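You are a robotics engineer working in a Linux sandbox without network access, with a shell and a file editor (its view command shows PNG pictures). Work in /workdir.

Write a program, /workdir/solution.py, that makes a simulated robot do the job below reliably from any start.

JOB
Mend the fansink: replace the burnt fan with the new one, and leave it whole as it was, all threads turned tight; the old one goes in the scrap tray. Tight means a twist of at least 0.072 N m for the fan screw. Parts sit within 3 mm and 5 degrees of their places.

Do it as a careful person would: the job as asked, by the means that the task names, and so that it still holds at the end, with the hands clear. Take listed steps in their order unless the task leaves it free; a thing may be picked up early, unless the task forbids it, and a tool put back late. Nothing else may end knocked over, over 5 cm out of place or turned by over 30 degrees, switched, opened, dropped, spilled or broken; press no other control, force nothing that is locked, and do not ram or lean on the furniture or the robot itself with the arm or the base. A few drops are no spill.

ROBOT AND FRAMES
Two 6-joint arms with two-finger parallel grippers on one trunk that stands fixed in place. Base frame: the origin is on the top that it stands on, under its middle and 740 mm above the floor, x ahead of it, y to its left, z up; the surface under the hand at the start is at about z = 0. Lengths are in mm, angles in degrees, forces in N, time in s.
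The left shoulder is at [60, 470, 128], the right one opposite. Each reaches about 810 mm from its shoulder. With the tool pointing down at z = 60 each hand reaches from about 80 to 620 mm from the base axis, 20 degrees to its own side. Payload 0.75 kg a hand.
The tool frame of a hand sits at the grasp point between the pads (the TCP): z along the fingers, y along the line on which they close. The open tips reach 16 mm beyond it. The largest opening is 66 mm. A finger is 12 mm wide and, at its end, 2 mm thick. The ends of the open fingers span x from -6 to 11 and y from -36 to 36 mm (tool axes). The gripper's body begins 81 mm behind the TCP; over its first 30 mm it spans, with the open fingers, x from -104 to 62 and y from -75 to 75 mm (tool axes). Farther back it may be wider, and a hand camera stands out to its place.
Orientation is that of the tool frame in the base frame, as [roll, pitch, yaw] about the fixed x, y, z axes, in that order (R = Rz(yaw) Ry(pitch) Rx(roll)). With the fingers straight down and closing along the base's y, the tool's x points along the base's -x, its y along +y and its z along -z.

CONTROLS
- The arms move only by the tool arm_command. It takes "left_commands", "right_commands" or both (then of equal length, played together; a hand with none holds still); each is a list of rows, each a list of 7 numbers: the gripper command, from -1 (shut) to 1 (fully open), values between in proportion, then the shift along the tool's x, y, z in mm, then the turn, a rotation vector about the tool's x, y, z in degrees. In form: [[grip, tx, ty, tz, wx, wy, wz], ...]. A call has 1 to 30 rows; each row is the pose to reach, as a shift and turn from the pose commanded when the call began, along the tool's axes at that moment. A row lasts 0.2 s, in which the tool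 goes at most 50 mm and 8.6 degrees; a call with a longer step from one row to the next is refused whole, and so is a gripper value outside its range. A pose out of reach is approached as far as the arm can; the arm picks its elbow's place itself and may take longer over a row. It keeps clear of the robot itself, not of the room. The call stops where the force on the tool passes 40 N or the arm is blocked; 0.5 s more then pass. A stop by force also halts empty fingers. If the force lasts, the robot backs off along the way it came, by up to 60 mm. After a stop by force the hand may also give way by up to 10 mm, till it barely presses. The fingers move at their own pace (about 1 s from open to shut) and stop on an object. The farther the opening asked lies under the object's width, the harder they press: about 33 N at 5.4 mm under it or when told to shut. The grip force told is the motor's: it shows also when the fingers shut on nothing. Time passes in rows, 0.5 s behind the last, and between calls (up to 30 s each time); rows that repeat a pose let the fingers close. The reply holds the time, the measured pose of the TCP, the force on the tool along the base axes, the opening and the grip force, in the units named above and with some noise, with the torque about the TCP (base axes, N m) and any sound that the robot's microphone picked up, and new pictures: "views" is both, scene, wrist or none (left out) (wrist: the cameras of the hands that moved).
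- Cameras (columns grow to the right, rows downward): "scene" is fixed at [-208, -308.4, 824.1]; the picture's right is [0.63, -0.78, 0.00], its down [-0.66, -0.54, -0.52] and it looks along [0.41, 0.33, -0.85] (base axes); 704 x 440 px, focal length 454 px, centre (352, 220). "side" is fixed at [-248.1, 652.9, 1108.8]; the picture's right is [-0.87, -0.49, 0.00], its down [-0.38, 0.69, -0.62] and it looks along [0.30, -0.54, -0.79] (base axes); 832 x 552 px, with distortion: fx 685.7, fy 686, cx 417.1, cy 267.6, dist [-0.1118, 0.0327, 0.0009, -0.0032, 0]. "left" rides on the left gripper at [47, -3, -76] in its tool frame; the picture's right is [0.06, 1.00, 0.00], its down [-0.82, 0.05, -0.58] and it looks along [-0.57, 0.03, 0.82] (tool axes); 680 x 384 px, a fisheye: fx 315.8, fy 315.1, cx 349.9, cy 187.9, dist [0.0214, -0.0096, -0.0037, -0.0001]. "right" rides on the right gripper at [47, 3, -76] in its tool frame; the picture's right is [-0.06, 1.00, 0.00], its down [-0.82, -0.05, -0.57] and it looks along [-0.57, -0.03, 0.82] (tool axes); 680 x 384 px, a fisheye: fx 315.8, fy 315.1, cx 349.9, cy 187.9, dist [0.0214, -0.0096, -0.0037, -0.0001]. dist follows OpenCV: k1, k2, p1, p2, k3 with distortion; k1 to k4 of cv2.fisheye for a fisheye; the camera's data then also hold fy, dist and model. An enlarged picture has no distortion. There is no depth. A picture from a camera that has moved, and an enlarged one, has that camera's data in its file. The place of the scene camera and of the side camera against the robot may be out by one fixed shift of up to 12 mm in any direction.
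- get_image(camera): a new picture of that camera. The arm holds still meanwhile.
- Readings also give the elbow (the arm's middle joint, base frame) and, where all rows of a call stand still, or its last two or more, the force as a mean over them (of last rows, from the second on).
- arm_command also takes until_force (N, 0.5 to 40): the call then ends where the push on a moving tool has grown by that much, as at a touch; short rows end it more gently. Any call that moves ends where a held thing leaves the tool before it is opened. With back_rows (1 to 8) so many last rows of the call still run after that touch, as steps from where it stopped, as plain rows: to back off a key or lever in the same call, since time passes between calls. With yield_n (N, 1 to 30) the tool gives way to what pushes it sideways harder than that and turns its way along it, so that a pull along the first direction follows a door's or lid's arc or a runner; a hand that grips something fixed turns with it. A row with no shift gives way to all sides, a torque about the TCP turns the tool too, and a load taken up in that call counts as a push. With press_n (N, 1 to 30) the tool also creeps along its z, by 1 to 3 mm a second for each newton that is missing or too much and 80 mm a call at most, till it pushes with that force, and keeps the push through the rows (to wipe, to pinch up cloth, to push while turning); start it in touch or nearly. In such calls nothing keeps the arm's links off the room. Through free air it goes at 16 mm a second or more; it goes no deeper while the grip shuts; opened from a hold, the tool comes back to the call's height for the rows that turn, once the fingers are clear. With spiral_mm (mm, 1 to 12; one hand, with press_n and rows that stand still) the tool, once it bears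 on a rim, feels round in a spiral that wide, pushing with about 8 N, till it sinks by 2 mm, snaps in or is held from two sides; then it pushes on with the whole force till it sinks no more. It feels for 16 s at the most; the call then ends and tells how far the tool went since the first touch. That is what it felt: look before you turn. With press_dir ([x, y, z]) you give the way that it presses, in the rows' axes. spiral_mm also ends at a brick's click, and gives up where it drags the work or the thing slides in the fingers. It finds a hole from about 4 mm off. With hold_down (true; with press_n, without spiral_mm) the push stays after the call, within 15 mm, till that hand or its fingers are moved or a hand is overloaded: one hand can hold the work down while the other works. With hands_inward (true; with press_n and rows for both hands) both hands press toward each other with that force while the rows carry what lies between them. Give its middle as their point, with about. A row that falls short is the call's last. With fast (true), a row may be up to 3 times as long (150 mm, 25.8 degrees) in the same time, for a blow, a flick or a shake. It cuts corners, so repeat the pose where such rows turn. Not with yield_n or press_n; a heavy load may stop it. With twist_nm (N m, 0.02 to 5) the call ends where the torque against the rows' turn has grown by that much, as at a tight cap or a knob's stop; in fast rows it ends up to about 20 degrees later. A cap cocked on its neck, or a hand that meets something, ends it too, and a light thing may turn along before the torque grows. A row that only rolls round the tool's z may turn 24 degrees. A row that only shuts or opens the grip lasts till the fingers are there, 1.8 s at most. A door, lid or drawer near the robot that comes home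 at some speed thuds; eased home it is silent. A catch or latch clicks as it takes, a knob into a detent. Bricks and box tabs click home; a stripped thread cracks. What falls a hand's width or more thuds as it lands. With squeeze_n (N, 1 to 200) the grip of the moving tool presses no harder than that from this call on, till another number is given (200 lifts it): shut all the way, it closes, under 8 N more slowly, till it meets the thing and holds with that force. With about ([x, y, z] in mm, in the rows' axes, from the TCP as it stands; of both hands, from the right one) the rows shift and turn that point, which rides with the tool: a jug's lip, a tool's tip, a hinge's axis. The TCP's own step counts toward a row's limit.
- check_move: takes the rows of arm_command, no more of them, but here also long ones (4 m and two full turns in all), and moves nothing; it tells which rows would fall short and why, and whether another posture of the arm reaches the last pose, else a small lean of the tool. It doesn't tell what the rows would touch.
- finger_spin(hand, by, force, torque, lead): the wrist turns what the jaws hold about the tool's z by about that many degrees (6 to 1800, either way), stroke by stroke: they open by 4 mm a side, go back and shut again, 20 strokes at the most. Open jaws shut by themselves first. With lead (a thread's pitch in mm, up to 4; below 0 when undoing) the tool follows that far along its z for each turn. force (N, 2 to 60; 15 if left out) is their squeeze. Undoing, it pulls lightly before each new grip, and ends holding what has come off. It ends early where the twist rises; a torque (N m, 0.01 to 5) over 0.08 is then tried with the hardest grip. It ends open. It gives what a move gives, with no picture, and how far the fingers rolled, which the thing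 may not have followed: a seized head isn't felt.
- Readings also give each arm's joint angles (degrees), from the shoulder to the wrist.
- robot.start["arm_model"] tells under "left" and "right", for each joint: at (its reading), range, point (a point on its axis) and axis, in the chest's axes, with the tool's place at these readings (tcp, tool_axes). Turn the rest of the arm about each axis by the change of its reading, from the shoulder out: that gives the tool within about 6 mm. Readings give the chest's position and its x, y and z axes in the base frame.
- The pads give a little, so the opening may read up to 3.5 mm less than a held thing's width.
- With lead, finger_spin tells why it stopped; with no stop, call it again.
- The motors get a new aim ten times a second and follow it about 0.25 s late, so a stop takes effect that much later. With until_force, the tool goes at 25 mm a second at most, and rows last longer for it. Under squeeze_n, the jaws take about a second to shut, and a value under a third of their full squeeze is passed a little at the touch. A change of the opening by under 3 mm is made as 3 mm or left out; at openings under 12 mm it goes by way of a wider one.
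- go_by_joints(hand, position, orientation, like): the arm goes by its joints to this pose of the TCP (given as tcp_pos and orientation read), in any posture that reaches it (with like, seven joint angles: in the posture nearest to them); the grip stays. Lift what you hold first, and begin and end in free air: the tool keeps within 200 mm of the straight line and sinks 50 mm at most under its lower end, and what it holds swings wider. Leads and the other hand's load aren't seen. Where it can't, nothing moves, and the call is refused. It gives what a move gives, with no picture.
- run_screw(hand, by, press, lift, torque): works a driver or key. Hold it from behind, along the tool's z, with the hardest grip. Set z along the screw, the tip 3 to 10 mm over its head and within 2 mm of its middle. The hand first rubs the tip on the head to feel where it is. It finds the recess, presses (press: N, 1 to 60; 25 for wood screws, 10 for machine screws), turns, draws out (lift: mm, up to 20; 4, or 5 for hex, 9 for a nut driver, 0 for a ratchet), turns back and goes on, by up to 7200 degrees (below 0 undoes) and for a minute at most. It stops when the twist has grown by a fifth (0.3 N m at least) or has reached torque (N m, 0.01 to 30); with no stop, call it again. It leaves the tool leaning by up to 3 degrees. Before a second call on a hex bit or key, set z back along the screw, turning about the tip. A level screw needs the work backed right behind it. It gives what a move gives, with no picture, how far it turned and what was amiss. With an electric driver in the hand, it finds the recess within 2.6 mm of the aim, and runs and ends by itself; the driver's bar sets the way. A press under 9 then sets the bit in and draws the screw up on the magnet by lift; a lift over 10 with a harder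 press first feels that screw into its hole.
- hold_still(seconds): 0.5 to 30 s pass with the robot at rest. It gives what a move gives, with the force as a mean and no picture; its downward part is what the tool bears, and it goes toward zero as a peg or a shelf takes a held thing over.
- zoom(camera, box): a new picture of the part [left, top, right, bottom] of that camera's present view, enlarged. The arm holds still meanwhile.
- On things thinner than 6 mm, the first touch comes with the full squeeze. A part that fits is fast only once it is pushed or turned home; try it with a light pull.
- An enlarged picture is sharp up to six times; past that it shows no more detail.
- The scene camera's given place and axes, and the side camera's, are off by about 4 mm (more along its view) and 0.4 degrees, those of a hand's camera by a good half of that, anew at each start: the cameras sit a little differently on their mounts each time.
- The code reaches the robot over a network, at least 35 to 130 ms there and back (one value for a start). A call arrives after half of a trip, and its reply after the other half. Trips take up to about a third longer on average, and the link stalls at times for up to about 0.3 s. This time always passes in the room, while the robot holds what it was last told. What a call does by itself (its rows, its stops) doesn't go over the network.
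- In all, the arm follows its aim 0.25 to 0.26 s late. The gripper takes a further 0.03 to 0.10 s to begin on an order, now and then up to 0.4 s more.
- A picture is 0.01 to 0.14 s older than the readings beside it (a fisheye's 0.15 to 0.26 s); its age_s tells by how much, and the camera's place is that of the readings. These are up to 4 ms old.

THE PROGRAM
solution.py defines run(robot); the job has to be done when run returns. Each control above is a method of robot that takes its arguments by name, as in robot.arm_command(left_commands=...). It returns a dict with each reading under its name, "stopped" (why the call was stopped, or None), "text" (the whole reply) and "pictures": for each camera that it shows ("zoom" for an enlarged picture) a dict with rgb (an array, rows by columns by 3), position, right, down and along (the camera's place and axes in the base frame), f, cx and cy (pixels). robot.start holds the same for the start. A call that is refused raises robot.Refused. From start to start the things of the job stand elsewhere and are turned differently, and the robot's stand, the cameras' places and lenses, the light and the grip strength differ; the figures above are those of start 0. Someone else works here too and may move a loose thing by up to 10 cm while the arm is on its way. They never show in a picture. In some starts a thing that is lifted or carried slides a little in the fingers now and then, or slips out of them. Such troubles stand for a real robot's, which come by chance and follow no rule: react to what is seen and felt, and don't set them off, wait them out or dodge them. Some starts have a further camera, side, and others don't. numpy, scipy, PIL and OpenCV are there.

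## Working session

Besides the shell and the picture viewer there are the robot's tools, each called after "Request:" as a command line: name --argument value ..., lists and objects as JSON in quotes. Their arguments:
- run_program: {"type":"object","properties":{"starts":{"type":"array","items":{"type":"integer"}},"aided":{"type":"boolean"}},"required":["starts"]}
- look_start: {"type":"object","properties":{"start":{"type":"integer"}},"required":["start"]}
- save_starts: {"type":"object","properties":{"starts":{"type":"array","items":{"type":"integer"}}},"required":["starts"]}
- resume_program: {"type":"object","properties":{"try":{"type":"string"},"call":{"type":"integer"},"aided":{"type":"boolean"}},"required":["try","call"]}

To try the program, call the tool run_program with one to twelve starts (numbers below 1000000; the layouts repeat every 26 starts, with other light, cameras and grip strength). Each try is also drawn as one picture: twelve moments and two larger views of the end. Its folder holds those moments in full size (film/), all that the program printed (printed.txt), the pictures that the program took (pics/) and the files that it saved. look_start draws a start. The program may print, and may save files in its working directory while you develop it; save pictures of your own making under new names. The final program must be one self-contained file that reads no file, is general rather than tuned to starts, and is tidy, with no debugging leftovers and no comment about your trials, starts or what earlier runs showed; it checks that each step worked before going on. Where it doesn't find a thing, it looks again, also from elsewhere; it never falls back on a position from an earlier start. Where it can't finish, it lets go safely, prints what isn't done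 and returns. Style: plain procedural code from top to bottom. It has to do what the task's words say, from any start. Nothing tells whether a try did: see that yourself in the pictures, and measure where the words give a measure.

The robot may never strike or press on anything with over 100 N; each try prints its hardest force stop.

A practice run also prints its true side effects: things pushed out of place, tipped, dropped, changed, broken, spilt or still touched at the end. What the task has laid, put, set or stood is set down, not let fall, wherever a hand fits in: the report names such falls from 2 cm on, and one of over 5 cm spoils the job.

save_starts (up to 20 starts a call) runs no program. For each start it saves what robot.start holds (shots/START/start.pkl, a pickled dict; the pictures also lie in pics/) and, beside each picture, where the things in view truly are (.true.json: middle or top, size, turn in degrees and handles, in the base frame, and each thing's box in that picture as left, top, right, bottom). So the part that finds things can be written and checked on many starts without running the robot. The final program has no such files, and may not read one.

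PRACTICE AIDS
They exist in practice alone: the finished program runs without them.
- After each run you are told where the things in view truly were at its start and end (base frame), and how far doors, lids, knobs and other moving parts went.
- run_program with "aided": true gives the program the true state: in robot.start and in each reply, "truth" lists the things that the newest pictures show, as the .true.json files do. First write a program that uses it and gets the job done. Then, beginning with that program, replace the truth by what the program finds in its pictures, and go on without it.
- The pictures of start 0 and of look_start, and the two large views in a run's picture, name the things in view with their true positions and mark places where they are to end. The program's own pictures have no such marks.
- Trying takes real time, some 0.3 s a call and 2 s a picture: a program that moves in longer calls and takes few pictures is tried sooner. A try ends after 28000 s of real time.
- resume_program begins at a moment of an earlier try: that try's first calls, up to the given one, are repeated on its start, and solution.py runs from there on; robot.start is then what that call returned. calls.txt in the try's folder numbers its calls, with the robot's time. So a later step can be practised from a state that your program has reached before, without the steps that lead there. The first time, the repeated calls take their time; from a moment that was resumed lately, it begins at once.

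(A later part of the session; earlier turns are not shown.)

Request:
run_program --starts '[3,6,10,11,12,16,21,22]' --aided true

```text
start 3: the program ran to its end; ended at 398 s after 265 calls; force stops 0; side effects: none; picture: runs/072_start3/film.png
truly, at the start (base frame, mm): server heat sink middle [110.0, 0.0, 39.0], turned -90.0 degrees; new fan middle [150.0, -161.0, 13.0], turned 67.0 degrees; finger guard middle [110.0, 0.0, 66.0], turned -90.0 degrees; fan screw middle [86.0, 24.0, 54.0], turned -90.0 degrees; fan screw middle [134.0, -25.0, 54.0], turned -90.0 degrees; burnt fan middle [110.0, 0.0, 51.0], turned -90.0 degrees; scrap tray top [25.0, 174.0, 4.0], turned -74.0 degrees; cold plate leaflet middle [336.0, -210.0, 133.0], turned 90.0 degrees; fansink leaflet middle [290.0, 296.0, 133.0], turned -93.0 degrees; dust cap middle [535.0, 171.0, 10.0], turned 90.0 degrees; dust cap middle [535.0, 229.0, 10.0], turned 90.0 degrees; hose fitting middle [615.0, 176.0, 23.0], turned 90.0 degrees; hex driver middle [602.0, 340.0, 69.0], turned 90.0 degrees; hose fitting middle [615.0, 224.0, 23.0], turned 90.0 degrees; copper base plate middle [580.0, -160.0, 9.0], turned 90.0 degrees; socket screw middle [695.0, 155.0, 18.0], turned 90.0 degrees
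truly, at the end (base frame, mm): server heat sink middle [110.0, 0.0, 39.0], turned -90.0 degrees; new fan middle [150.0, -161.0, 13.0], turned 67.0 degrees; finger guard middle [139.0, 125.0, 27.0], turned 56.0 degrees; fan screw middle [120.0, 108.0, 49.0], turned 73.0 degrees; fan screw middle [174.0, 133.0, 13.0], turned -144.0 degrees; burnt fan middle [154.0, 116.0, 35.0], turned 57.0 degrees; scrap tray top [25.0, 174.0, 4.0], turned -74.0 degrees; short cross screwdriver middle [-10.0, -233.0, 69.0], turned -90.0 degrees; fansink leaflet middle [290.0, 296.0, 133.0], turned -93.0 degrees; scrap tray middle [25.0, 174.0, 18.0], turned -74.0 degrees; cold plate leaflet middle [336.0, -210.0, 133.0], turned 90.0 degrees
DROP 124 [ 89. 112. 100.] [('guard', 139, 125, 27, 56, 127), ('screw', 120, 108, 49, 73, 115), ('screw', 174, 133, 13, -144, 117), ('t fan', 154, 116, 35, 57, 121)]
Stopped: the guard was not found. Not done: undo the screws and put the burnt fan in the scrap tray, fit the new fan, put the guard back, run the screws in, tighten the screws and put the screwdriver back.

start 6: the program ran to its end; ended at 370 s after 277 calls; force stops 0; side effects: none; picture: runs/072_start6/film.png
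truly, at the start (base frame, mm): server heat sink middle [110.0, 0.0, 39.0], turned -90.0 degrees; new fan middle [99.0, -296.0, 13.0], turned 6.0 degrees; finger guard middle [110.0, 0.0, 66.0], turned -90.0 degrees; burnt fan middle [110.0, 0.0, 51.0], turned -90.0 degrees; scrap tray top [54.0, 206.0, 4.0], turned -81.0 degrees; cold plate leaflet middle [336.0, -210.0, 133.0], turned 90.0 degrees; dust cap middle [535.0, 171.0, 10.0], turned 90.0 degrees; fansink leaflet middle [330.0, 289.0, 133.0], turned -101.0 degrees; dust cap middle [535.0, 229.0, 10.0], turned 90.0 degrees; hose fitting middle [615.0, 176.0, 23.0], turned 90.0 degrees; hose fitting middle [615.0, 224.0, 23.0], turned 90.0 degrees; copper base plate middle [580.0, -160.0, 9.0], turned 90.0 degrees; manifold block middle [580.0, -305.0, 8.0], turned 90.0 degrees; hex driver middle [602.0, 340.0, 69.0], turned 90.0 degrees; skived fin insert middle [695.0, 50.0, 7.0], turned 90.0 degrees; socket screw middle [695.0, 185.0, 18.0], turned 90.0 degrees
truly, at the end (base frame, mm): server heat sink middle [110.0, 0.0, 39.0], turned -90.0 degrees; new fan middle [99.0, -296.0, 13.0], turned 6.0 degrees; finger guard middle [55.0, 206.0, 33.0], turned -91.0 degrees; fan screw middle [31.0, 230.0, 24.0], turned 143.0 degrees; fan screw middle [79.0, 181.0, 24.0], turned 143.0 degrees; burnt fan middle [55.0, 206.0, 17.0], turned -91.0 degrees; scrap tray top [55.0, 204.0, 4.0], turned -81.0 degrees; short cross screwdriver middle [-10.0, -233.0, 69.0], turned -90.0 degrees; scrap tray middle [55.0, 204.0, 18.0], turned -81.0 degrees; fansink leaflet middle [330.0, 289.0, 133.0], turned -101.0 degrees; cold plate leaflet middle [336.0, -210.0, 133.0], turned 90.0 degrees
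DROP 254 [ 63. 196. 102.] [('guard', 73, 171, 33, -90, 0), ('screw', 50, 195, 24, 145, 0), ('screw', 98, 146, 24, 140, 1), ('t fan', 74, 170, 17, -91, 0)]
stage done [('guard', 55, 206, 33, -91, 0), ('screw', 31, 230, 24, 143, 0), ('screw', 79, 181, 24, 143, 0), ('t fan', 55, 206, 17, -91, 0)]

start 10: the program ran to its end; ended at 347 s after 266 calls; force stops 0; side effects: none; picture: runs/072_start10/film.png
truly, at the start (base frame, mm): server heat sink middle [110.0, -50.0, 39.0], turned -90.0 degrees; new fan middle [134.0, -285.0, 13.0], turned -27.0 degrees; finger guard middle [110.0, -50.0, 66.0], turned -90.0 degrees; fan screw middle [85.0, -26.0, 54.0], turned -90.0 degrees; fan screw middle [134.0, -75.0, 54.0], turned -90.0 degrees; burnt fan middle [110.0, -50.0, 51.0], turned -90.0 degrees; scrap tray top [72.0, 170.0, 4.0], turned -60.0 degrees; cold plate leaflet middle [349.0, -267.0, 133.0], turned 93.0 degrees; fansink leaflet middle [303.0, 244.0, 133.0], turned -94.0 degrees; short cross screwdriver middle [-10.0, -283.0, 69.0], turned -90.0 degrees; scrap tray middle [72.0, 170.0, 18.0], turned -60.0 degrees; dust cap middle [535.0, 121.0, 10.0], turned 90.0 degrees; dust cap middle [535.0, 179.0, 10.0], turned 90.0 degrees; hose fitting middle [615.0, 126.0, 23.0], turned 90.0 degrees; copper base plate middle [580.0, -210.0, 9.0], turned 90.0 degrees; manifold block middle [580.0, -355.0, 8.0], turned 90.0 degrees
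truly, at the end (base frame, mm): server heat sink middle [110.0, -50.0, 39.0], turned -90.0 degrees; new fan middle [134.0, -285.0, 13.0], turned -27.0 degrees; finger guard middle [76.0, 169.0, 33.0], turned -92.0 degrees; fan screw middle [52.0, 195.0, 24.0], turned 148.0 degrees; fan screw middle [101.0, 144.0, 24.0], turned 145.0 degrees; burnt fan middle [77.0, 169.0, 17.0], turned -91.0 degrees; scrap tray top [72.0, 170.0, 4.0], turned -60.0 degrees; short cross screwdriver middle [-10.0, -283.0, 69.0], turned -90.0 degrees; fansink leaflet middle [303.0, 244.0, 133.0], turned -94.0 degrees; scrap tray middle [72.0, 170.0, 18.0], turned -60.0 degrees; cold plate leaflet middle [349.0, -267.0, 133.0], turned 93.0 degrees
DROP 250 [ 81. 153. 100.] [('guard', 112, 102, 64, -91, 0), ('screw', 87, 128, 51, 149, 0), ('screw', 136, 78, 51, 146, 0), ('t fan', 112, 102, 48, -91, 0)]
stage done [('guard', 76, 169, 33, -92, 0), ('screw', 52, 195, 24, 148, 0), ('screw', 101, 144, 24, 145, 0), ('t fan', 77, 169, 17, -91, 0)]

start 11: the program ran to its end; ended at 394 s after 283 calls; force stops 0; side effects: none; picture: runs/072_start11/film.png
truly, at the start (base frame, mm): server heat sink middle [110.0, 0.0, 39.0], turned -90.0 degrees; new fan middle [114.0, -269.0, 13.0], turned 38.0 degrees; finger guard middle [110.0, 0.0, 66.0], turned -90.0 degrees; fan screw middle [86.0, 24.0, 54.0], turned -90.0 degrees; fan screw middle [134.0, -25.0, 54.0], turned -90.0 degrees; burnt fan middle [110.0, 0.0, 51.0], turned -90.0 degrees; scrap tray top [60.0, 229.0, 4.0], turned -112.0 degrees; cold plate leaflet middle [336.0, -210.0, 133.0], turned 90.0 degrees; fansink leaflet middle [298.0, 258.0, 133.0], turned -93.0 degrees; copper base plate middle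 [580.0, -160.0, 9.0], turned 90.0 degrees; short cross screwdriver middle [-10.0, -233.0, 69.0], turned -90.0 degrees; scrap tray middle [60.0, 229.0, 18.0], turned -112.0 degrees; manifold block middle [580.0, -305.0, 8.0], turned 90.0 degrees; dust cap middle [535.0, 229.0, 10.0], turned 90.0 degrees; fibre gasket middle [685.0, -160.0, 18.0], turned 90.0 degrees; hose fitting middle [615.0, 176.0, 23.0], turned 90.0 degrees
truly, at the end (base frame, mm): server heat sink middle [110.0, 0.0, 39.0], turned -90.0 degrees; new fan middle [114.0, -269.0, 13.0], turned 38.0 degrees; finger guard middle [68.0, 229.0, 33.0], turned -89.0 degrees; fan screw middle [42.0, 252.0, 24.0], turned 146.0 degrees; fan screw middle [92.0, 204.0, 24.0], turned 109.0 degrees; burnt fan middle [67.0, 227.0, 17.0], turned -89.0 degrees; scrap tray top [60.0, 229.0, 4.0], turned -112.0 degrees; short cross screwdriver middle [-10.0, -233.0, 69.0], turned -90.0 degrees; fansink leaflet middle [298.0, 258.0, 133.0], turned -93.0 degrees; scrap tray middle [60.0, 229.0, 18.0], turned -112.0 degrees; cold plate leaflet middle [336.0, -210.0, 133.0], turned 90.0 degrees
DROP 175 [111. 141. 103.] [('guard', 131, 101, 33, -89, 9), ('screw', 105, 122, 20, 146, 10), ('screw', 155, 75, 28, 110, 10), ('t fan', 130, 97, 17, -89, 9)]
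stage done [('guard', 68, 229, 33, -89, 0), ('screw', 42, 252, 24, 146, 1), ('screw', 92, 204, 24, 109, 0), ('t fan', 67, 227, 17, -89, 0)]

start 12: the program ran to its end; ended at 436 s after 322 calls; force stops 0; side effects: none; picture: runs/072_start12/film.png
truly, at the start (base frame, mm): server heat sink middle [110.0, 0.0, 39.0], turned -90.0 degrees; new fan middle [165.0, -188.0, 13.0], turned 69.0 degrees; finger guard middle [110.0, 0.0, 66.0], turned -90.0 degrees; fan screw middle [85.0, 24.0, 54.0], turned -90.0 degrees; fan screw middle [134.0, -25.0, 54.0], turned -90.0 degrees; burnt fan middle [110.0, 0.0, 51.0], turned -90.0 degrees; scrap tray top [30.0, 239.0, 4.0], turned -103.0 degrees; fansink leaflet middle [291.0, 347.0, 133.0], turned -101.0 degrees; cold plate leaflet middle [336.0, -210.0, 133.0], turned 90.0 degrees; dust cap middle [535.0, 229.0, 10.0], turned 90.0 degrees; dust cap middle [535.0, 171.0, 10.0], turned 90.0 degrees; hex driver middle [601.0, 341.0, 69.0], turned 90.0 degrees; hose fitting middle [615.0, 224.0, 23.0], turned 90.0 degrees; hose fitting middle [615.0, 176.0, 23.0], turned 90.0 degrees; short cross screwdriver middle [-10.0, -233.0, 69.0], turned -90.0 degrees; socket screw middle [695.0, 215.0, 18.0], turned 90.0 degrees
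truly, at the end (base frame, mm): server heat sink middle [110.0, 0.0, 39.0], turned -90.0 degrees; new fan middle [165.0, -188.0, 13.0], turned 69.0 degrees; finger guard middle [14.0, 236.0, 33.0], turned -96.0 degrees; fan screw middle [-7.0, 263.0, 24.0], turned 122.0 degrees; fan screw middle [37.0, 209.0, 24.0], turned 122.0 degrees; burnt fan middle [15.0, 236.0, 17.0], turned -94.0 degrees; scrap tray top [30.0, 239.0, 4.0], turned -103.0 degrees; short cross screwdriver middle [-10.0, -233.0, 69.0], turned -90.0 degrees; scrap tray middle [30.0, 239.0, 18.0], turned -103.0 degrees; fansink leaflet middle [298.0, 348.0, 133.0], turned -100.0 degrees; cold plate leaflet middle [336.0, -210.0, 133.0], turned 90.0 degrees
DROP 226 [ 72. 186. 103.] [('guard', 116, 145, 40, -93, 46), ('screw', 90, 170, 50, 114, 47), ('screw', 122, 119, 15, 114, 47), ('t fan', 103, 144, 30, -93, 46)]
stage done [('guard', 14, 236, 33, -96, 0), ('screw', -7, 263, 24, 122, 0), ('screw', 37, 209, 24, 122, 5), ('t fan', 15, 236, 17, -94, 0)]

start 16: the program ran to its end; ended at 350 s after 269 calls; force stops 0; side effects: none; picture: runs/072_start16/film.png
truly, at the start (base frame, mm): server heat sink middle [110.0, 0.0, 39.0], turned -90.0 degrees; new fan middle [134.0, -119.0, 13.0], turned -91.0 degrees; finger guard middle [110.0, 0.0, 66.0], turned -90.0 degrees; fan screw middle [86.0, 24.0, 54.0], turned -90.0 degrees; fan screw middle [134.0, -25.0, 54.0], turned -90.0 degrees; burnt fan middle [110.0, 0.0, 51.0], turned -90.0 degrees; scrap tray top [30.0, 204.0, 4.0], turned -91.0 degrees; cold plate leaflet middle [336.0, -210.0, 133.0], turned 90.0 degrees; fansink leaflet middle [317.0, 307.0, 133.0], turned -111.0 degrees; copper base plate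 middle [580.0, -160.0, 9.0], turned 90.0 degrees; dust cap middle [535.0, 171.0, 10.0], turned 90.0 degrees; dust cap middle [535.0, 229.0, 10.0], turned 90.0 degrees; scrap tray middle [30.0, 204.0, 18.0], turned -91.0 degrees; short cross screwdriver middle [-10.0, -233.0, 69.0], turned -90.0 degrees; hex driver middle [602.0, 340.0, 69.0], turned 90.0 degrees; manifold block middle [580.0, -305.0, 8.0], turned 90.0 degrees
truly, at the end (base frame, mm): server heat sink middle [110.0, 0.0, 39.0], turned -90.0 degrees; new fan middle [134.0, -119.0, 13.0], turned -91.0 degrees; finger guard middle [46.0, 206.0, 33.0], turned -98.0 degrees; fan screw middle [24.0, 234.0, 24.0], turned 118.0 degrees; fan screw middle [65.0, 178.0, 24.0], turned 154.0 degrees; burnt fan middle [44.0, 205.0, 17.0], turned -98.0 degrees; scrap tray top [30.0, 204.0, 4.0], turned -91.0 degrees; short cross screwdriver middle [-10.0, -233.0, 69.0], turned -90.0 degrees; fansink leaflet middle [317.0, 307.0, 133.0], turned -111.0 degrees; scrap tray middle [30.0, 204.0, 18.0], turned -91.0 degrees; cold plate leaflet middle [336.0, -210.0, 133.0], turned 90.0 degrees
DROP 109 [122.  67. 103.] [('guard', 96, 30, 78, -98, 35), ('screw', 87, 57, 54, 112, 35), ('screw', 120, 3, 82, 150, 35), ('t fan', 106, 29, 65, -98, 35)]
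stage done [('guard', 46, 206, 33, -98, 0), ('screw', 24, 234, 24, 118, 4), ('screw', 65, 178, 24, 154, 4), ('t fan', 44, 205, 17, -98, 0)]

start 21: the program ran to its end; ended at 377 s after 246 calls; force stops 0; side effects: none; picture: runs/072_start21/film.png
truly, at the start (base frame, mm): server heat sink middle [110.0, 0.0, 39.0], turned -90.0 degrees; new fan middle [142.0, -141.0, 13.0], turned -59.0 degrees; finger guard middle [110.0, 0.0, 66.0], turned -90.0 degrees; fan screw middle [86.0, 24.0, 54.0], turned -90.0 degrees; fan screw middle [134.0, -25.0, 54.0], turned -90.0 degrees; burnt fan middle [110.0, 0.0, 51.0], turned -90.0 degrees; scrap tray top [5.0, 248.0, 4.0], turned -85.0 degrees; fansink leaflet middle [340.0, 233.0, 133.0], turned -88.0 degrees; cold plate leaflet middle [336.0, -210.0, 133.0], turned 90.0 degrees; hex driver middle [602.0, 340.0, 69.0], turned 90.0 degrees; hose fitting middle [615.0, 224.0, 23.0], turned 90.0 degrees; copper base plate middle [580.0, -160.0, 9.0], turned 90.0 degrees; manifold block middle [580.0, -305.0, 8.0], turned 90.0 degrees; socket screw middle [695.0, 215.0, 18.0], turned 90.0 degrees; scrap tray middle [5.0, 248.0, 18.0], turned -85.0 degrees; short cross screwdriver middle [-10.0, -233.0, 69.0], turned -90.0 degrees
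truly, at the end (base frame, mm): server heat sink middle [110.0, 0.0, 39.0], turned -90.0 degrees; new fan middle [142.0, -141.0, 13.0], turned -59.0 degrees; finger guard middle [126.0, 141.0, 8.0], turned 77.0 degrees; fan screw middle [97.0, 123.0, 20.0], turned 169.0 degrees; fan screw middle [155.0, 160.0, 20.0], turned -155.0 degrees; burnt fan middle [126.0, 143.0, 24.0], turned 77.0 degrees; scrap tray top [5.0, 248.0, 4.0], turned -85.0 degrees; short cross screwdriver middle [-10.0, -233.0, 69.0], turned -90.0 degrees; scrap tray middle [5.0, 248.0, 18.0], turned -85.0 degrees; fansink leaflet middle [340.0, 233.0, 133.0], turned -88.0 degrees; cold plate leaflet middle [336.0, -210.0, 133.0], turned 90.0 degrees
DROP 132 [122. 112. 103.] [('guard', 126, 141, 8, 77, 180), ('screw', 97, 123, 20, 169, 180), ('screw', 155, 160, 20, -155, 180), ('t fan', 126, 143, 24, 77, 180)]
Stopped: the guard was not found. Not done: undo the screws and put the burnt fan in the scrap tray, fit the new fan, put the guard back, run the screws in, tighten the screws and put the screwdriver back.

start 22: the program ran to its end; ended at 369 s after 284 calls; force stops 0; side effects: none; picture: runs/072_start22/film.png
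truly, at the start (base frame, mm): server heat sink middle [110.0, 0.0, 39.0], turned -90.0 degrees; new fan middle [124.0, -143.0, 13.0], turned -119.0 degrees; finger guard middle [110.0, 0.0, 66.0], turned -90.0 degrees; burnt fan middle [110.0, 0.0, 51.0], turned -90.0 degrees; scrap tray top [49.0, 245.0, 4.0], turned -68.0 degrees; fansink leaflet middle [306.0, 294.0, 133.0], turned -84.0 degrees; hex driver middle [601.0, 341.0, 69.0], turned 90.0 degrees; dust cap middle [535.0, 229.0, 10.0], turned 90.0 degrees; dust cap middle [535.0, 171.0, 10.0], turned 90.0 degrees; hose fitting middle [615.0, 224.0, 23.0], turned 90.0 degrees; cold plate leaflet middle [336.0, -210.0, 133.0], turned 90.0 degrees; hose fitting middle [615.0, 176.0, 23.0], turned 90.0 degrees; manifold block middle [580.0, -305.0, 8.0], turned 90.0 degrees; socket screw middle [695.0, 245.0, 18.0], turned 90.0 degrees; socket screw middle [695.0, 215.0, 18.0], turned 90.0 degrees; socket screw middle [695.0, 185.0, 18.0], turned 90.0 degrees
truly, at the end (base frame, mm): server heat sink middle [110.0, 0.0, 39.0], turned -90.0 degrees; new fan middle [124.0, -143.0, 13.0], turned -119.0 degrees; finger guard middle [48.0, 242.0, 33.0], turned -90.0 degrees; fan screw middle [23.0, 265.0, 24.0], turned 145.0 degrees; fan screw middle [72.0, 217.0, 24.0], turned 144.0 degrees; burnt fan middle [48.0, 240.0, 17.0], turned -90.0 degrees; scrap tray top [49.0, 245.0, 4.0], turned -68.0 degrees; short cross screwdriver middle [-10.0, -233.0, 69.0], turned -90.0 degrees; fansink leaflet middle [306.0, 294.0, 133.0], turned -84.0 degrees; scrap tray middle [49.0, 245.0, 18.0], turned -68.0 degrees; cold plate leaflet middle [336.0, -210.0, 133.0], turned 90.0 degrees
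DROP 156 [107. 129. 103.] [('guard', 125, 86, 37, -90, 23), ('screw', 100, 104, 19, 147, 26), ('screw', 149, 59, 40, 146, 27), ('t fan', 124, 78, 23, -90, 23)]
stage done [('guard', 48, 242, 33, -90, 0), ('screw', 23, 265, 24, 145, 0), ('screw', 72, 217, 24, 144, 0), ('t fan', 48, 240, 17, -90, 0)]
```

```bash
cd /workdir; grep -l "held thing left\|left the tool\|slipped out" runs/0[3-6]*/log.txt | while read f; do if ! grep -q "^DROP" $f; then echo "$f: $(grep -m2 -E "left the tool|slipped out" $f | cut -c1-130 | tr '\n' '|')"; fi; done
```

```text
runs/041_start67/log.txt: NOTE t 765.1 right tip [89.64  9.72 74.62] w 0.0 stopped in row 1 (right hand): the held thing left the tool; the commanded pose i|
runs/049_start61/log.txt: NOTE t 803.2 right tip [ 88.7   19.18 144.06] w 0.0 stopped in row 27 (right hand): the held thing left the tool; the commanded po|
```

```bash
cd /workdir; ls runs | sed 's/_start.*//' | uniq -c | tail -45 | tr '\n' ';'; ls runs/057_start98; grep -n -i "left the tool\|slip\|thud" runs/0[4-6]*/printed.txt runs/0[4-6]*/calls.txt | grep -v "^runs/06[0-9]" | cut -c1-200 | head -20
```

```text
      1 026;      1 027;      1 028;      1 029;      1 030;      1 031;      1 032;      1 033;      1 034;      1 035;      1 036;      8 037;      9 039;      1 041;      1 042;      1 043;      1 044;      1 045;      1 046;      1 047;      1 048;      1 049;      1 050;      1 051;      1 052;      1 053;      1 054;     10 055;      8 056;      9 057;      3 058;      1 059;      1 060;      1 061;      1 062;      1 063;      1 064;      8 065;     10 066;      8 067;      8 068;      1 069;      8 070;     12 071;      8 072;calls.txt
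film
film.png
pics
printed.txt
solution.py
runs/049_start61/printed.txt:47:    raise Trouble("the screwdriver slipped out of the fingers")
runs/049_start61/printed.txt:48:<run_path>.Trouble: the screwdriver slipped out of the fingers
```

```bash
cd /workdir; tail -25 runs/057_start98/calls.txt | cut -c1-220; grep -B12 -A3 "left the tool" runs/049_start61/log.txt | cut -c1-200 | head -40
```

```text
192 276.0 s zoom
193 278.4 s arm_command
194 279.5 s arm_command
195 281.5 s arm_command
196 282.6 s arm_command
197 283.7 s hold_still
198 283.9 s zoom
199 286.6 s arm_command
200 287.7 s hold_still
201 287.9 s zoom
202 294.6 s arm_command
203 295.7 s hold_still
204 295.9 s zoom
205 298.6 s arm_command
206 299.8 s hold_still
207 299.9 s zoom
208 306.5 s arm_command
209 307.6 s hold_still
210 307.8 s zoom
211 309.6 s arm_command
212 311.2 s arm_command
213 313.1 s arm_command
214 314.3 s arm_command
215 316.0 s arm_command
216 316.9 s arm_command
NOTE t 781.3 right tip [ 89.53  19.66 147.3 ] w 26.9 stopped in row 4 (right hand): the torque grew by the amount asked; the commanded pose is now the measured one ["right joints allow a turn about th
look 19 t 781.3 right tip [ 89.53  19.66 147.4 ] facing -147.92 w 26.9
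held driver 0.7 [-1.62  0.   93.57] [ 0.01 -0.   -1.  ] -150.17
NOTE t 784.0 right tip [ 89.53  19.66 147.3 ] w 26.9 None ["right joints allow a turn about the tool's z of: [120.0, -230.0]"]
NOTE t 785.6 right tip [ 88.87  19.83 147.39] w 26.9 stopped in row 4 (right hand): the torque grew by the amount asked; the commanded pose is now the measured one ["right joints allow a turn about th
look 20 t 785.6 right tip [ 88.87  19.83 147.39] facing -155.43 w 26.9
held driver 0.73 [-1.95 -0.17 93.45] [ 0.01  0.   -1.  ] -150.45
NOTE t 788.3 right tip [ 88.86  19.66 147.4 ] w 26.9 None ["right joints allow a turn about the tool's z of: [110.0, -230.0]"]
NOTE t 790.7 right tip [ 87.89  19.71 147.29] w 26.9 stopped in row 6 (right hand): the torque grew by the amount asked; the commanded pose is now the measured one ["right joints allow a turn about th
look 21 t 790.7 right tip [ 87.89  19.71 147.29] facing -167.53 w 26.9
held driver 0.71 [-2.86 -0.1  93.33] [ 0.03  0.   -1.  ] -151.15
NOTE t 793.4 right tip [ 87.89  19.54 147.29] w 26.9 None ["right joints allow a turn about the tool's z of: [100.0, -250.0]"]
NOTE t 803.2 right tip [ 88.7   19.18 144.06] w 0.0 stopped in row 27 (right hand): the held thing left the tool; the commanded pose is now the measured one ["right joints allow a turn about the tool'
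look 22 t 803.2 right tip [ 88.7   19.18 144.06] facing 101.01 w 0.0
```

```bash
cd /workdir; rm -rf w/src_v8; cp -r src w/src_v8; python3 fin.py; cp solution.py w/final_v4.py
```

```text
undefined set()
unused top-level ['run'] []
unused in fin_edges {'at'}
unused in ring_edges {'at'}
unused in blade_edges {'at'}
unused in hole_edges {'at'}
long lines []
lines 1740
```

Request:
run_program --starts '[126,127,128,129,130,131,132,133,134,136,137,138]'

```text
start 126: the program ran to its end; ended at 780 s after 658 calls; force stops 0; side effects: none; picture: runs/073_start126/film.png
truly, at the start (base frame, mm): server heat sink middle [110.0, 0.0, 39.0], turned -90.0 degrees; new fan middle [124.0, -143.0, 13.0], turned -119.0 degrees; finger guard middle [110.0, 0.0, 66.0], turned -90.0 degrees; fan screw middle [134.0, -25.0, 54.0], turned -90.0 degrees; burnt fan middle [110.0, 0.0, 51.0], turned -90.0 degrees; scrap tray top [49.0, 245.0, 4.0], turned -68.0 degrees; fansink leaflet middle [306.0, 294.0, 133.0], turned -84.0 degrees; cold plate leaflet middle [336.0, -210.0, 133.0], turned 90.0 degrees; dust cap middle [535.0, 171.0, 10.0], turned 90.0 degrees; dust cap middle [535.0, 229.0, 10.0], turned 90.0 degrees; manifold block middle [580.0, -305.0, 8.0], turned 90.0 degrees; scrap tray middle [49.0, 245.0, 18.0], turned -68.0 degrees; hex driver middle [601.0, 341.0, 69.0], turned 90.0 degrees; hose fitting middle [615.0, 176.0, 23.0], turned 90.0 degrees; hose fitting middle [615.0, 224.0, 23.0], turned 90.0 degrees; copper base plate middle [580.0, -160.0, 9.0], turned 90.0 degrees
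truly, at the end (base frame, mm): server heat sink middle [110.0, 0.0, 39.0], turned -90.0 degrees; new fan middle [110.0, -1.0, 50.0], turned -90.0 degrees; finger guard middle [110.0, -1.0, 66.0], turned -90.0 degrees; fan screw middle [85.0, 24.0, 54.0], turned 81.0 degrees; fan screw middle [134.0, -25.0, 54.0], turned 120.0 degrees; burnt fan middle [47.0, 242.0, 17.0], turned -90.0 degrees; scrap tray top [49.0, 245.0, 4.0], turned -68.0 degrees; short cross screwdriver middle [-11.0, -234.0, 69.0], turned -91.0 degrees; fansink leaflet middle [306.0, 294.0, 133.0], turned -84.0 degrees; scrap tray middle [49.0, 245.0, 18.0], turned -68.0 degrees; cold plate leaflet middle [336.0, -210.0, 133.0], turned 90.0 degrees
The fansink is mended.

start 127: the program ran to its end; ended at 830 s after 697 calls; force stops 0; side effects: none; picture: runs/073_start127/film.png
truly, at the start (base frame, mm): server heat sink middle [110.0, 0.0, 39.0], turned -90.0 degrees; new fan middle [153.0, -171.0, 13.0], turned 82.0 degrees; finger guard middle [110.0, 0.0, 66.0], turned -90.0 degrees; burnt fan middle [110.0, 0.0, 51.0], turned -90.0 degrees; scrap tray top [52.0, 222.0, 4.0], turned -128.0 degrees; fansink leaflet middle [281.0, 286.0, 133.0], turned -91.0 degrees; dust cap middle [535.0, 229.0, 10.0], turned 90.0 degrees; dust cap middle [535.0, 171.0, 10.0], turned 90.0 degrees; hex driver middle [601.0, 341.0, 69.0], turned 90.0 degrees; cold plate leaflet middle [336.0, -210.0, 133.0], turned 90.0 degrees; hose fitting middle [615.0, 224.0, 23.0], turned 90.0 degrees; hose fitting middle [615.0, 176.0, 23.0], turned 90.0 degrees; manifold block middle [580.0, -305.0, 8.0], turned 90.0 degrees; socket screw middle [695.0, 215.0, 18.0], turned 90.0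 degrees; socket screw middle [695.0, 155.0, 18.0], turned 90.0 degrees; scrap tray middle [52.0, 222.0, 18.0], turned -128.0 degrees
truly, at the end (base frame, mm): server heat sink middle [110.0, 0.0, 39.0], turned -90.0 degrees; new fan middle [110.0, -1.0, 50.0], turned -90.0 degrees; finger guard middle [110.0, -1.0, 66.0], turned -90.0 degrees; fan screw middle [85.0, 24.0, 54.0], turned 130.0 degrees; fan screw middle [134.0, -25.0, 54.0], turned 136.0 degrees; burnt fan middle [49.0, 219.0, 17.0], turned -90.0 degrees; scrap tray top [52.0, 222.0, 4.0], turned -128.0 degrees; short cross screwdriver middle [-10.0, -231.0, 69.0], turned -89.0 degrees; fansink leaflet middle [281.0, 286.0, 133.0], turned -91.0 degrees; scrap tray middle [52.0, 222.0, 18.0], turned -128.0 degrees; cold plate leaflet middle [336.0, -210.0, 133.0], turned 90.0 degrees
The fansink is mended.

start 128: the program ran to its end; ended at 765 s after 652 calls; force stops 0; side effects: none; picture: runs/073_start128/film.png
truly, at the start (base frame, mm): server heat sink middle [110.0, 0.0, 39.0], turned -90.0 degrees; new fan middle [85.0, -207.0, 13.0], turned -65.0 degrees; finger guard middle [110.0, 0.0, 66.0], turned -90.0 degrees; fan screw middle [86.0, 24.0, 54.0], turned -90.0 degrees; fan screw middle [134.0, -25.0, 54.0], turned -90.0 degrees; burnt fan middle [110.0, 0.0, 51.0], turned -90.0 degrees; scrap tray top [76.0, 191.0, 4.0], turned -81.0 degrees; fansink leaflet middle [352.0, 264.0, 133.0], turned -85.0 degrees; cold plate leaflet middle [336.0, -210.0, 133.0], turned 90.0 degrees; dust cap middle [535.0, 171.0, 10.0], turned 90.0 degrees; scrap tray middle [76.0, 191.0, 18.0], turned -81.0 degrees; short cross screwdriver middle [-10.0, -233.0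, 69.0], turned -90.0 degrees; hex driver middle [602.0, 340.0, 69.0], turned 90.0 degrees; socket screw middle [695.0, 155.0, 18.0], turned 90.0 degrees; copper base plate middle [580.0, -160.0, 9.0], turned 90.0 degrees; socket screw middle [695.0, 185.0, 18.0], turned 90.0 degrees
truly, at the end (base frame, mm): server heat sink middle [110.0, 0.0, 39.0], turned -90.0 degrees; new fan middle [110.0, -1.0, 50.0], turned -90.0 degrees; finger guard middle [110.0, -1.0, 66.0], turned -90.0 degrees; fan screw middle [85.0, 24.0, 54.0], turned 113.0 degrees; fan screw middle [134.0, -25.0, 54.0], turned 96.0 degrees; burnt fan middle [80.0, 193.0, 17.0], turned -90.0 degrees; scrap tray top [76.0, 191.0, 4.0], turned -81.0 degrees; short cross screwdriver middle [-11.0, -231.0, 69.0], turned -90.0 degrees; scrap tray middle [76.0, 191.0, 18.0], turned -81.0 degrees; fansink leaflet middle [352.0, 264.0, 133.0], turned -85.0 degrees; cold plate leaflet middle [336.0, -210.0, 133.0], turned 90.0 degrees
The fansink is mended.

start 129: the simulator could not run this start; take another

start 130: the simulator could not run this start; take another

start 131: the simulator could not run this start; take another

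start 132: the program ran to its end; ended at 735 s after 594 calls; force stops 0; side effects: none; picture: runs/073_start132/film.png
truly, at the start (base frame, mm): server heat sink middle [110.0, 0.0, 39.0], turned -90.0 degrees; new fan middle [107.0, -288.0, 13.0], turned -47.0 degrees; finger guard middle [110.0, 0.0, 66.0], turned -90.0 degrees; fan screw middle [86.0, 24.0, 54.0], turned -90.0 degrees; fan screw middle [134.0, -25.0, 54.0], turned -90.0 degrees; burnt fan middle [110.0, 0.0, 51.0], turned -90.0 degrees; scrap tray top [96.0, 246.0, 4.0], turned -92.0 degrees; fansink leaflet middle [339.0, 281.0, 133.0], turned -75.0 degrees; cold plate leaflet middle [336.0, -210.0, 133.0], turned 90.0 degrees; scrap tray middle [96.0, 246.0, 18.0], turned -92.0 degrees; hose fitting middle [615.0, 176.0, 23.0], turned 90.0 degrees; short cross screwdriver middle [-10.0, -233.0, 69.0], turned -90.0 degrees; hose fitting middle [615.0, 224.0, 23.0], turned 90.0 degrees; hex driver middle [602.0, 340.0, 69.0], turned 90.0 degrees; copper base plate middle [580.0, -160.0, 9.0], turned 90.0 degrees; skived fin insert middle [695.0, 50.0, 7.0], turned 90.0 degrees
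truly, at the end (base frame, mm): server heat sink middle [110.0, 0.0, 39.0], turned -90.0 degrees; new fan middle [110.0, 0.0, 50.0], turned -90.0 degrees; finger guard middle [110.0, -1.0, 66.0], turned -90.0 degrees; fan screw middle [85.0, 24.0, 54.0], turned 117.0 degrees; fan screw middle [134.0, -25.0, 54.0], turned 119.0 degrees; burnt fan middle [91.0, 244.0, 17.0], turned -90.0 degrees; scrap tray top [96.0, 246.0, 4.0], turned -92.0 degrees; short cross screwdriver middle [-11.0, -232.0, 69.0], turned -90.0 degrees; scrap tray middle [96.0, 246.0, 18.0], turned -92.0 degrees; cold plate leaflet middle [336.0, -210.0, 133.0], turned 90.0 degrees; fansink leaflet middle [339.0, 281.0, 133.0], turned -75.0 degrees
The fansink is mended.

start 133: the program ran to its end; ended at 799 s after 686 calls; force stops 0; side effects: none; picture: runs/073_start133/film.png
truly, at the start (base frame, mm): server heat sink middle [110.0, 0.0, 39.0], turned -90.0 degrees; new fan middle [150.0, -161.0, 13.0], turned 67.0 degrees; finger guard middle [110.0, 0.0, 66.0], turned -90.0 degrees; fan screw middle [85.0, 24.0, 54.0], turned -90.0 degrees; fan screw middle [134.0, -25.0, 54.0], turned -90.0 degrees; burnt fan middle [110.0, 0.0, 51.0], turned -90.0 degrees; scrap tray top [25.0, 174.0, 4.0], turned -74.0 degrees; fansink leaflet middle [295.0, 291.0, 133.0], turned -93.0 degrees; cold plate leaflet middle [336.0, -210.0, 133.0], turned 90.0 degrees; dust cap middle [535.0, 171.0, 10.0], turned 90.0 degrees; dust cap middle [535.0, 229.0, 10.0], turned 90.0 degrees; short cross screwdriver middle [-10.0, -233.0, 69.0], turned -90.0 degrees; hex driver middle [601.0, 341.0, 69.0], turned 90.0 degrees; hose fitting middle [615.0, 176.0, 23.0], turned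 90.0 degrees; scrap tray middle [25.0, 174.0, 18.0], turned -74.0 degrees; hose fitting middle [615.0, 224.0, 23.0], turned 90.0 degrees
truly, at the end (base frame, mm): server heat sink middle [110.0, 0.0, 39.0], turned -90.0 degrees; new fan middle [109.0, -1.0, 50.0], turned -90.0 degrees; finger guard middle [110.0, -1.0, 66.0], turned -90.0 degrees; fan screw middle [85.0, 24.0, 54.0], turned 86.0 degrees; fan screw middle [134.0, -25.0, 54.0], turned 117.0 degrees; burnt fan middle [31.0, 172.0, 17.0], turned -89.0 degrees; scrap tray top [25.0, 174.0, 4.0], turned -74.0 degrees; short cross screwdriver middle [-10.0, -230.0, 69.0], turned -90.0 degrees; fansink leaflet middle [295.0, 291.0, 133.0], turned -93.0 degrees; scrap tray middle [25.0, 174.0, 18.0], turned -74.0 degrees; cold plate leaflet middle [336.0, -210.0, 133.0], turned 90.0 degrees
The fansink is mended.

start 134: the program ran to its end; ended at 798 s after 662 calls; force stops 0; side effects: none; picture: runs/073_start134/film.png
truly, at the start (base frame, mm): server heat sink middle [110.0, 0.0, 39.0], turned -90.0 degrees; new fan middle [127.0, -157.0, 13.0], turned 129.0 degrees; finger guard middle [110.0, 0.0, 66.0], turned -90.0 degrees; burnt fan middle [110.0, 0.0, 51.0], turned -90.0 degrees; scrap tray top [81.0, 203.0, 4.0], turned -89.0 degrees; fansink leaflet middle [340.0, 294.0, 133.0], turned -74.0 degrees; dust cap middle [535.0, 229.0, 10.0], turned 90.0 degrees; dust cap middle [535.0, 171.0, 10.0], turned 90.0 degrees; cold plate leaflet middle [336.0, -210.0, 133.0], turned 90.0 degrees; hex driver middle [601.0, 341.0, 69.0], turned 90.0 degrees; manifold block middle [580.0, -305.0, 8.0], turned 90.0 degrees; hose fitting middle [615.0, 224.0, 23.0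], turned 90.0 degrees; hose fitting middle [615.0, 176.0, 23.0], turned 90.0 degrees; scrap tray middle [81.0, 203.0, 18.0], turned -89.0 degrees; copper base plate middle [580.0, -160.0, 9.0], turned 90.0 degrees; skived fin insert middle [695.0, 50.0, 7.0], turned 90.0 degrees
truly, at the end (base frame, mm): server heat sink middle [110.0, 0.0, 39.0], turned -90.0 degrees; new fan middle [110.0, 0.0, 50.0], turned -90.0 degrees; finger guard middle [109.0, 0.0, 66.0], turned -90.0 degrees; fan screw middle [85.0, 24.0, 54.0], turned 95.0 degrees; fan screw middle [134.0, -25.0, 54.0], turned 97.0 degrees; burnt fan middle [80.0, 202.0, 17.0], turned -89.0 degrees; scrap tray top [81.0, 203.0, 4.0], turned -89.0 degrees; short cross screwdriver middle [-10.0, -230.0, 69.0], turned -89.0 degrees; scrap tray middle [81.0, 203.0, 18.0], turned -89.0 degrees; fansink leaflet middle [340.0, 294.0, 133.0], turned -74.0 degrees; cold plate leaflet middle [336.0, -210.0, 133.0], turned 90.0 degrees
The fansink is mended.

start 136: the program ran to its end; ended at 766 s after 620 calls; force stops 0; side effects: none; picture: runs/073_start136/film.png
truly, at the start (base frame, mm): server heat sink middle [110.0, 0.0, 39.0], turned -90.0 degrees; new fan middle [99.0, -296.0, 13.0], turned 6.0 degrees; finger guard middle [110.0, 0.0, 66.0], turned -90.0 degrees; fan screw middle [134.0, -25.0, 54.0], turned -90.0 degrees; burnt fan middle [110.0, 0.0, 51.0], turned -90.0 degrees; scrap tray top [54.0, 206.0, 4.0], turned -81.0 degrees; cold plate leaflet middle [336.0, -210.0, 133.0], turned 90.0 degrees; fansink leaflet middle [330.0, 289.0, 133.0], turned -101.0 degrees; dust cap middle [535.0, 171.0, 10.0], turned 90.0 degrees; dust cap middle [535.0,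 229.0, 10.0], turned 90.0 degrees; hose fitting middle [615.0, 176.0, 23.0], turned 90.0 degrees; hex driver middle [602.0, 340.0, 69.0], turned 90.0 degrees; hose fitting middle [615.0, 224.0, 23.0], turned 90.0 degrees; short cross screwdriver middle [-10.0, -233.0, 69.0], turned -90.0 degrees; copper base plate middle [580.0, -160.0, 9.0], turned 90.0 degrees; skived fin insert middle [695.0, 50.0, 7.0], turned 90.0 degrees
truly, at the end (base frame, mm): server heat sink middle [110.0, 0.0, 39.0], turned -90.0 degrees; new fan middle [110.0, -1.0, 50.0], turned -90.0 degrees; finger guard middle [110.0, -1.0, 66.0], turned -90.0 degrees; fan screw middle [85.0, 24.0, 54.0], turned 116.0 degrees; fan screw middle [134.0, -25.0, 54.0], turned 124.0 degrees; burnt fan middle [56.0, 205.0, 17.0], turned -90.0 degrees; scrap tray top [54.0, 205.0, 4.0], turned -81.0 degrees; short cross screwdriver middle [-10.0, -233.0, 69.0], turned -91.0 degrees; scrap tray middle [54.0, 205.0, 18.0], turned -81.0 degrees; fansink leaflet middle [330.0, 289.0, 133.0], turned -101.0 degrees; cold plate leaflet middle [336.0, -210.0, 133.0], turned 90.0 degrees
The fansink is mended.

start 137: the program ran to its end; ended at 767 s after 645 calls; force stops 0; side effects: none; picture: runs/073_start137/film.png
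truly, at the start (base frame, mm): server heat sink middle [110.0, 0.0, 39.0], turned -90.0 degrees; new fan middle [162.0, -193.0, 13.0], turned -78.0 degrees; finger guard middle [110.0, 0.0, 66.0], turned -90.0 degrees; fan screw middle [86.0, 24.0, 54.0], turned -90.0 degrees; fan screw middle [134.0, -25.0, 54.0], turned -90.0 degrees; burnt fan middle [110.0, 0.0, 51.0], turned -90.0 degrees; scrap tray top [22.0, 255.0, 4.0], turned -102.0 degrees; fansink leaflet middle [276.0, 320.0, 133.0], turned -96.0 degrees; cold plate leaflet middle [336.0, -210.0, 133.0], turned 90.0 degrees; dust cap middle [535.0, 229.0, 10.0], turned 90.0 degrees; dust cap middle [535.0, 171.0, 10.0], turned 90.0 degrees; hex driver middle [602.0, 340.0, 69.0], turned 90.0 degrees; hose fitting middle [615.0, 224.0, 23.0], turned 90.0 degrees; hose fitting middle [615.0, 176.0, 23.0], turned 90.0 degrees; short cross screwdriver middle [-10.0, -233.0, 69.0], turned -90.0 degrees; scrap tray middle [22.0, 255.0, 18.0], turned -102.0 degrees
truly, at the end (base frame, mm): server heat sink middle [110.0, 0.0, 39.0], turned -90.0 degrees; new fan middle [110.0, 0.0, 50.0], turned -90.0 degrees; finger guard middle [110.0, 0.0, 66.0], turned -90.0 degrees; fan screw middle [85.0, 24.0, 54.0], turned 118.0 degrees; fan screw middle [134.0, -25.0, 54.0], turned 119.0 degrees; burnt fan middle [25.0, 251.0, 17.0], turned -90.0 degrees; scrap tray top [22.0, 255.0, 4.0], turned -102.0 degrees; short cross screwdriver middle [-10.0, -232.0, 69.0], turned -89.0 degrees; fansink leaflet middle [276.0, 320.0, 133.0], turned -96.0 degrees; scrap tray middle [22.0, 255.0, 18.0], turned -102.0 degrees; cold plate leaflet middle [336.0, -210.0, 133.0], turned 90.0 degrees
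The fansink is mended.

start 138: the program ran to its end; ended at 783 s after 660 calls; force stops 0; side effects: none; picture: runs/073_start138/film.png
truly, at the start (base frame, mm): server heat sink middle [110.0, 0.0, 39.0], turned -90.0 degrees; new fan middle [91.0, -159.0, 13.0], turned -95.0 degrees; finger guard middle [110.0, 0.0, 66.0], turned -90.0 degrees; fan screw middle [86.0, 24.0, 54.0], turned -90.0 degrees; fan screw middle [134.0, -25.0, 54.0], turned -90.0 degrees; burnt fan middle [110.0, 0.0, 51.0], turned -90.0 degrees; scrap tray top [48.0, 204.0, 4.0], turned -112.0 degrees; cold plate leaflet middle [345.0, -208.0, 133.0], turned 90.0 degrees; fansink leaflet middle [347.0, 253.0, 133.0], turned -75.0 degrees; copper base plate middle [580.0, -160.0, 9.0], turned 90.0 degrees; scrap tray middle [48.0, 204.0, 18.0], turned -112.0 degrees; hose fitting middle [615.0, 176.0, 23.0], turned 90.0 degrees; hose fitting middle [615.0, 224.0, 23.0], turned 90.0 degrees; short cross screwdriver middle [-10.0, -233.0, 69.0], turned -90.0 degrees; manifold block middle [580.0, -305.0, 8.0], turned 90.0 degrees; fibre gasket middle [685.0, -160.0, 18.0], turned 90.0 degrees
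truly, at the end (base frame, mm): server heat sink middle [110.0, 0.0, 39.0], turned -90.0 degrees; new fan middle [110.0, 0.0, 50.0], turned -90.0 degrees; finger guard middle [109.0, 0.0, 66.0], turned -90.0 degrees; fan screw middle [85.0, 24.0, 54.0], turned 96.0 degrees; fan screw middle [134.0, -25.0, 54.0], turned 118.0 degrees; burnt fan middle [46.0, 204.0, 17.0], turned -90.0 degrees; scrap tray top [48.0, 204.0, 4.0], turned -112.0 degrees; short cross screwdriver middle [-10.0, -231.0, 69.0], turned -89.0 degrees; scrap tray middle [48.0, 204.0, 18.0], turned -112.0 degrees; fansink leaflet middle [347.0, 253.0, 133.0], turned -75.0 degrees; cold plate leaflet middle [345.0, -208.0, 133.0], turned 90.0 degrees
The fansink is mended.
```

View /workdir/runs/073_start133/film.png

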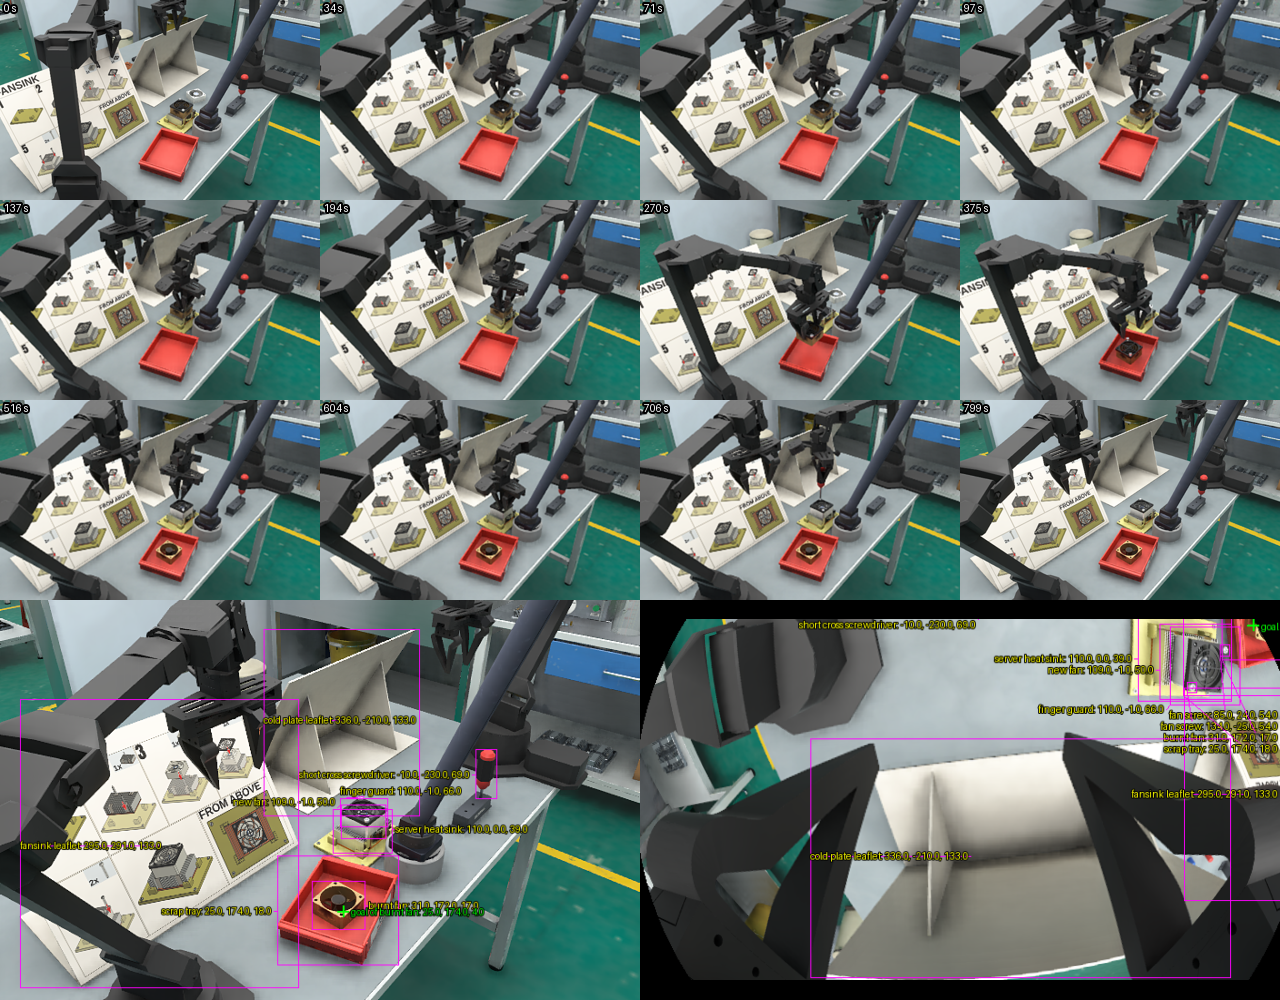

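```bash
cd /workdir; ls runs/073_start133 runs/073_start133/film; cat runs/073_start133/printed.txt; ls pics | head -30; ls start0/pics
```

```text
runs/073_start133:
calls.txt
film
film.png
pics
printed.txt
solution.py

runs/073_start133/film:
00_0s.png
01_34s.png
02_71s.png
03_97s.png
04_137s.png
05_194s.png
06_270s.png
07_375s.png
08_516s.png
09_604s.png
10_706s.png
11_799s.png
The fansink is mended.
000_left.json
000_left.png
000_right.json
000_right.png
000_scene.json
000_scene.png
000_side.json
000_side.png
```

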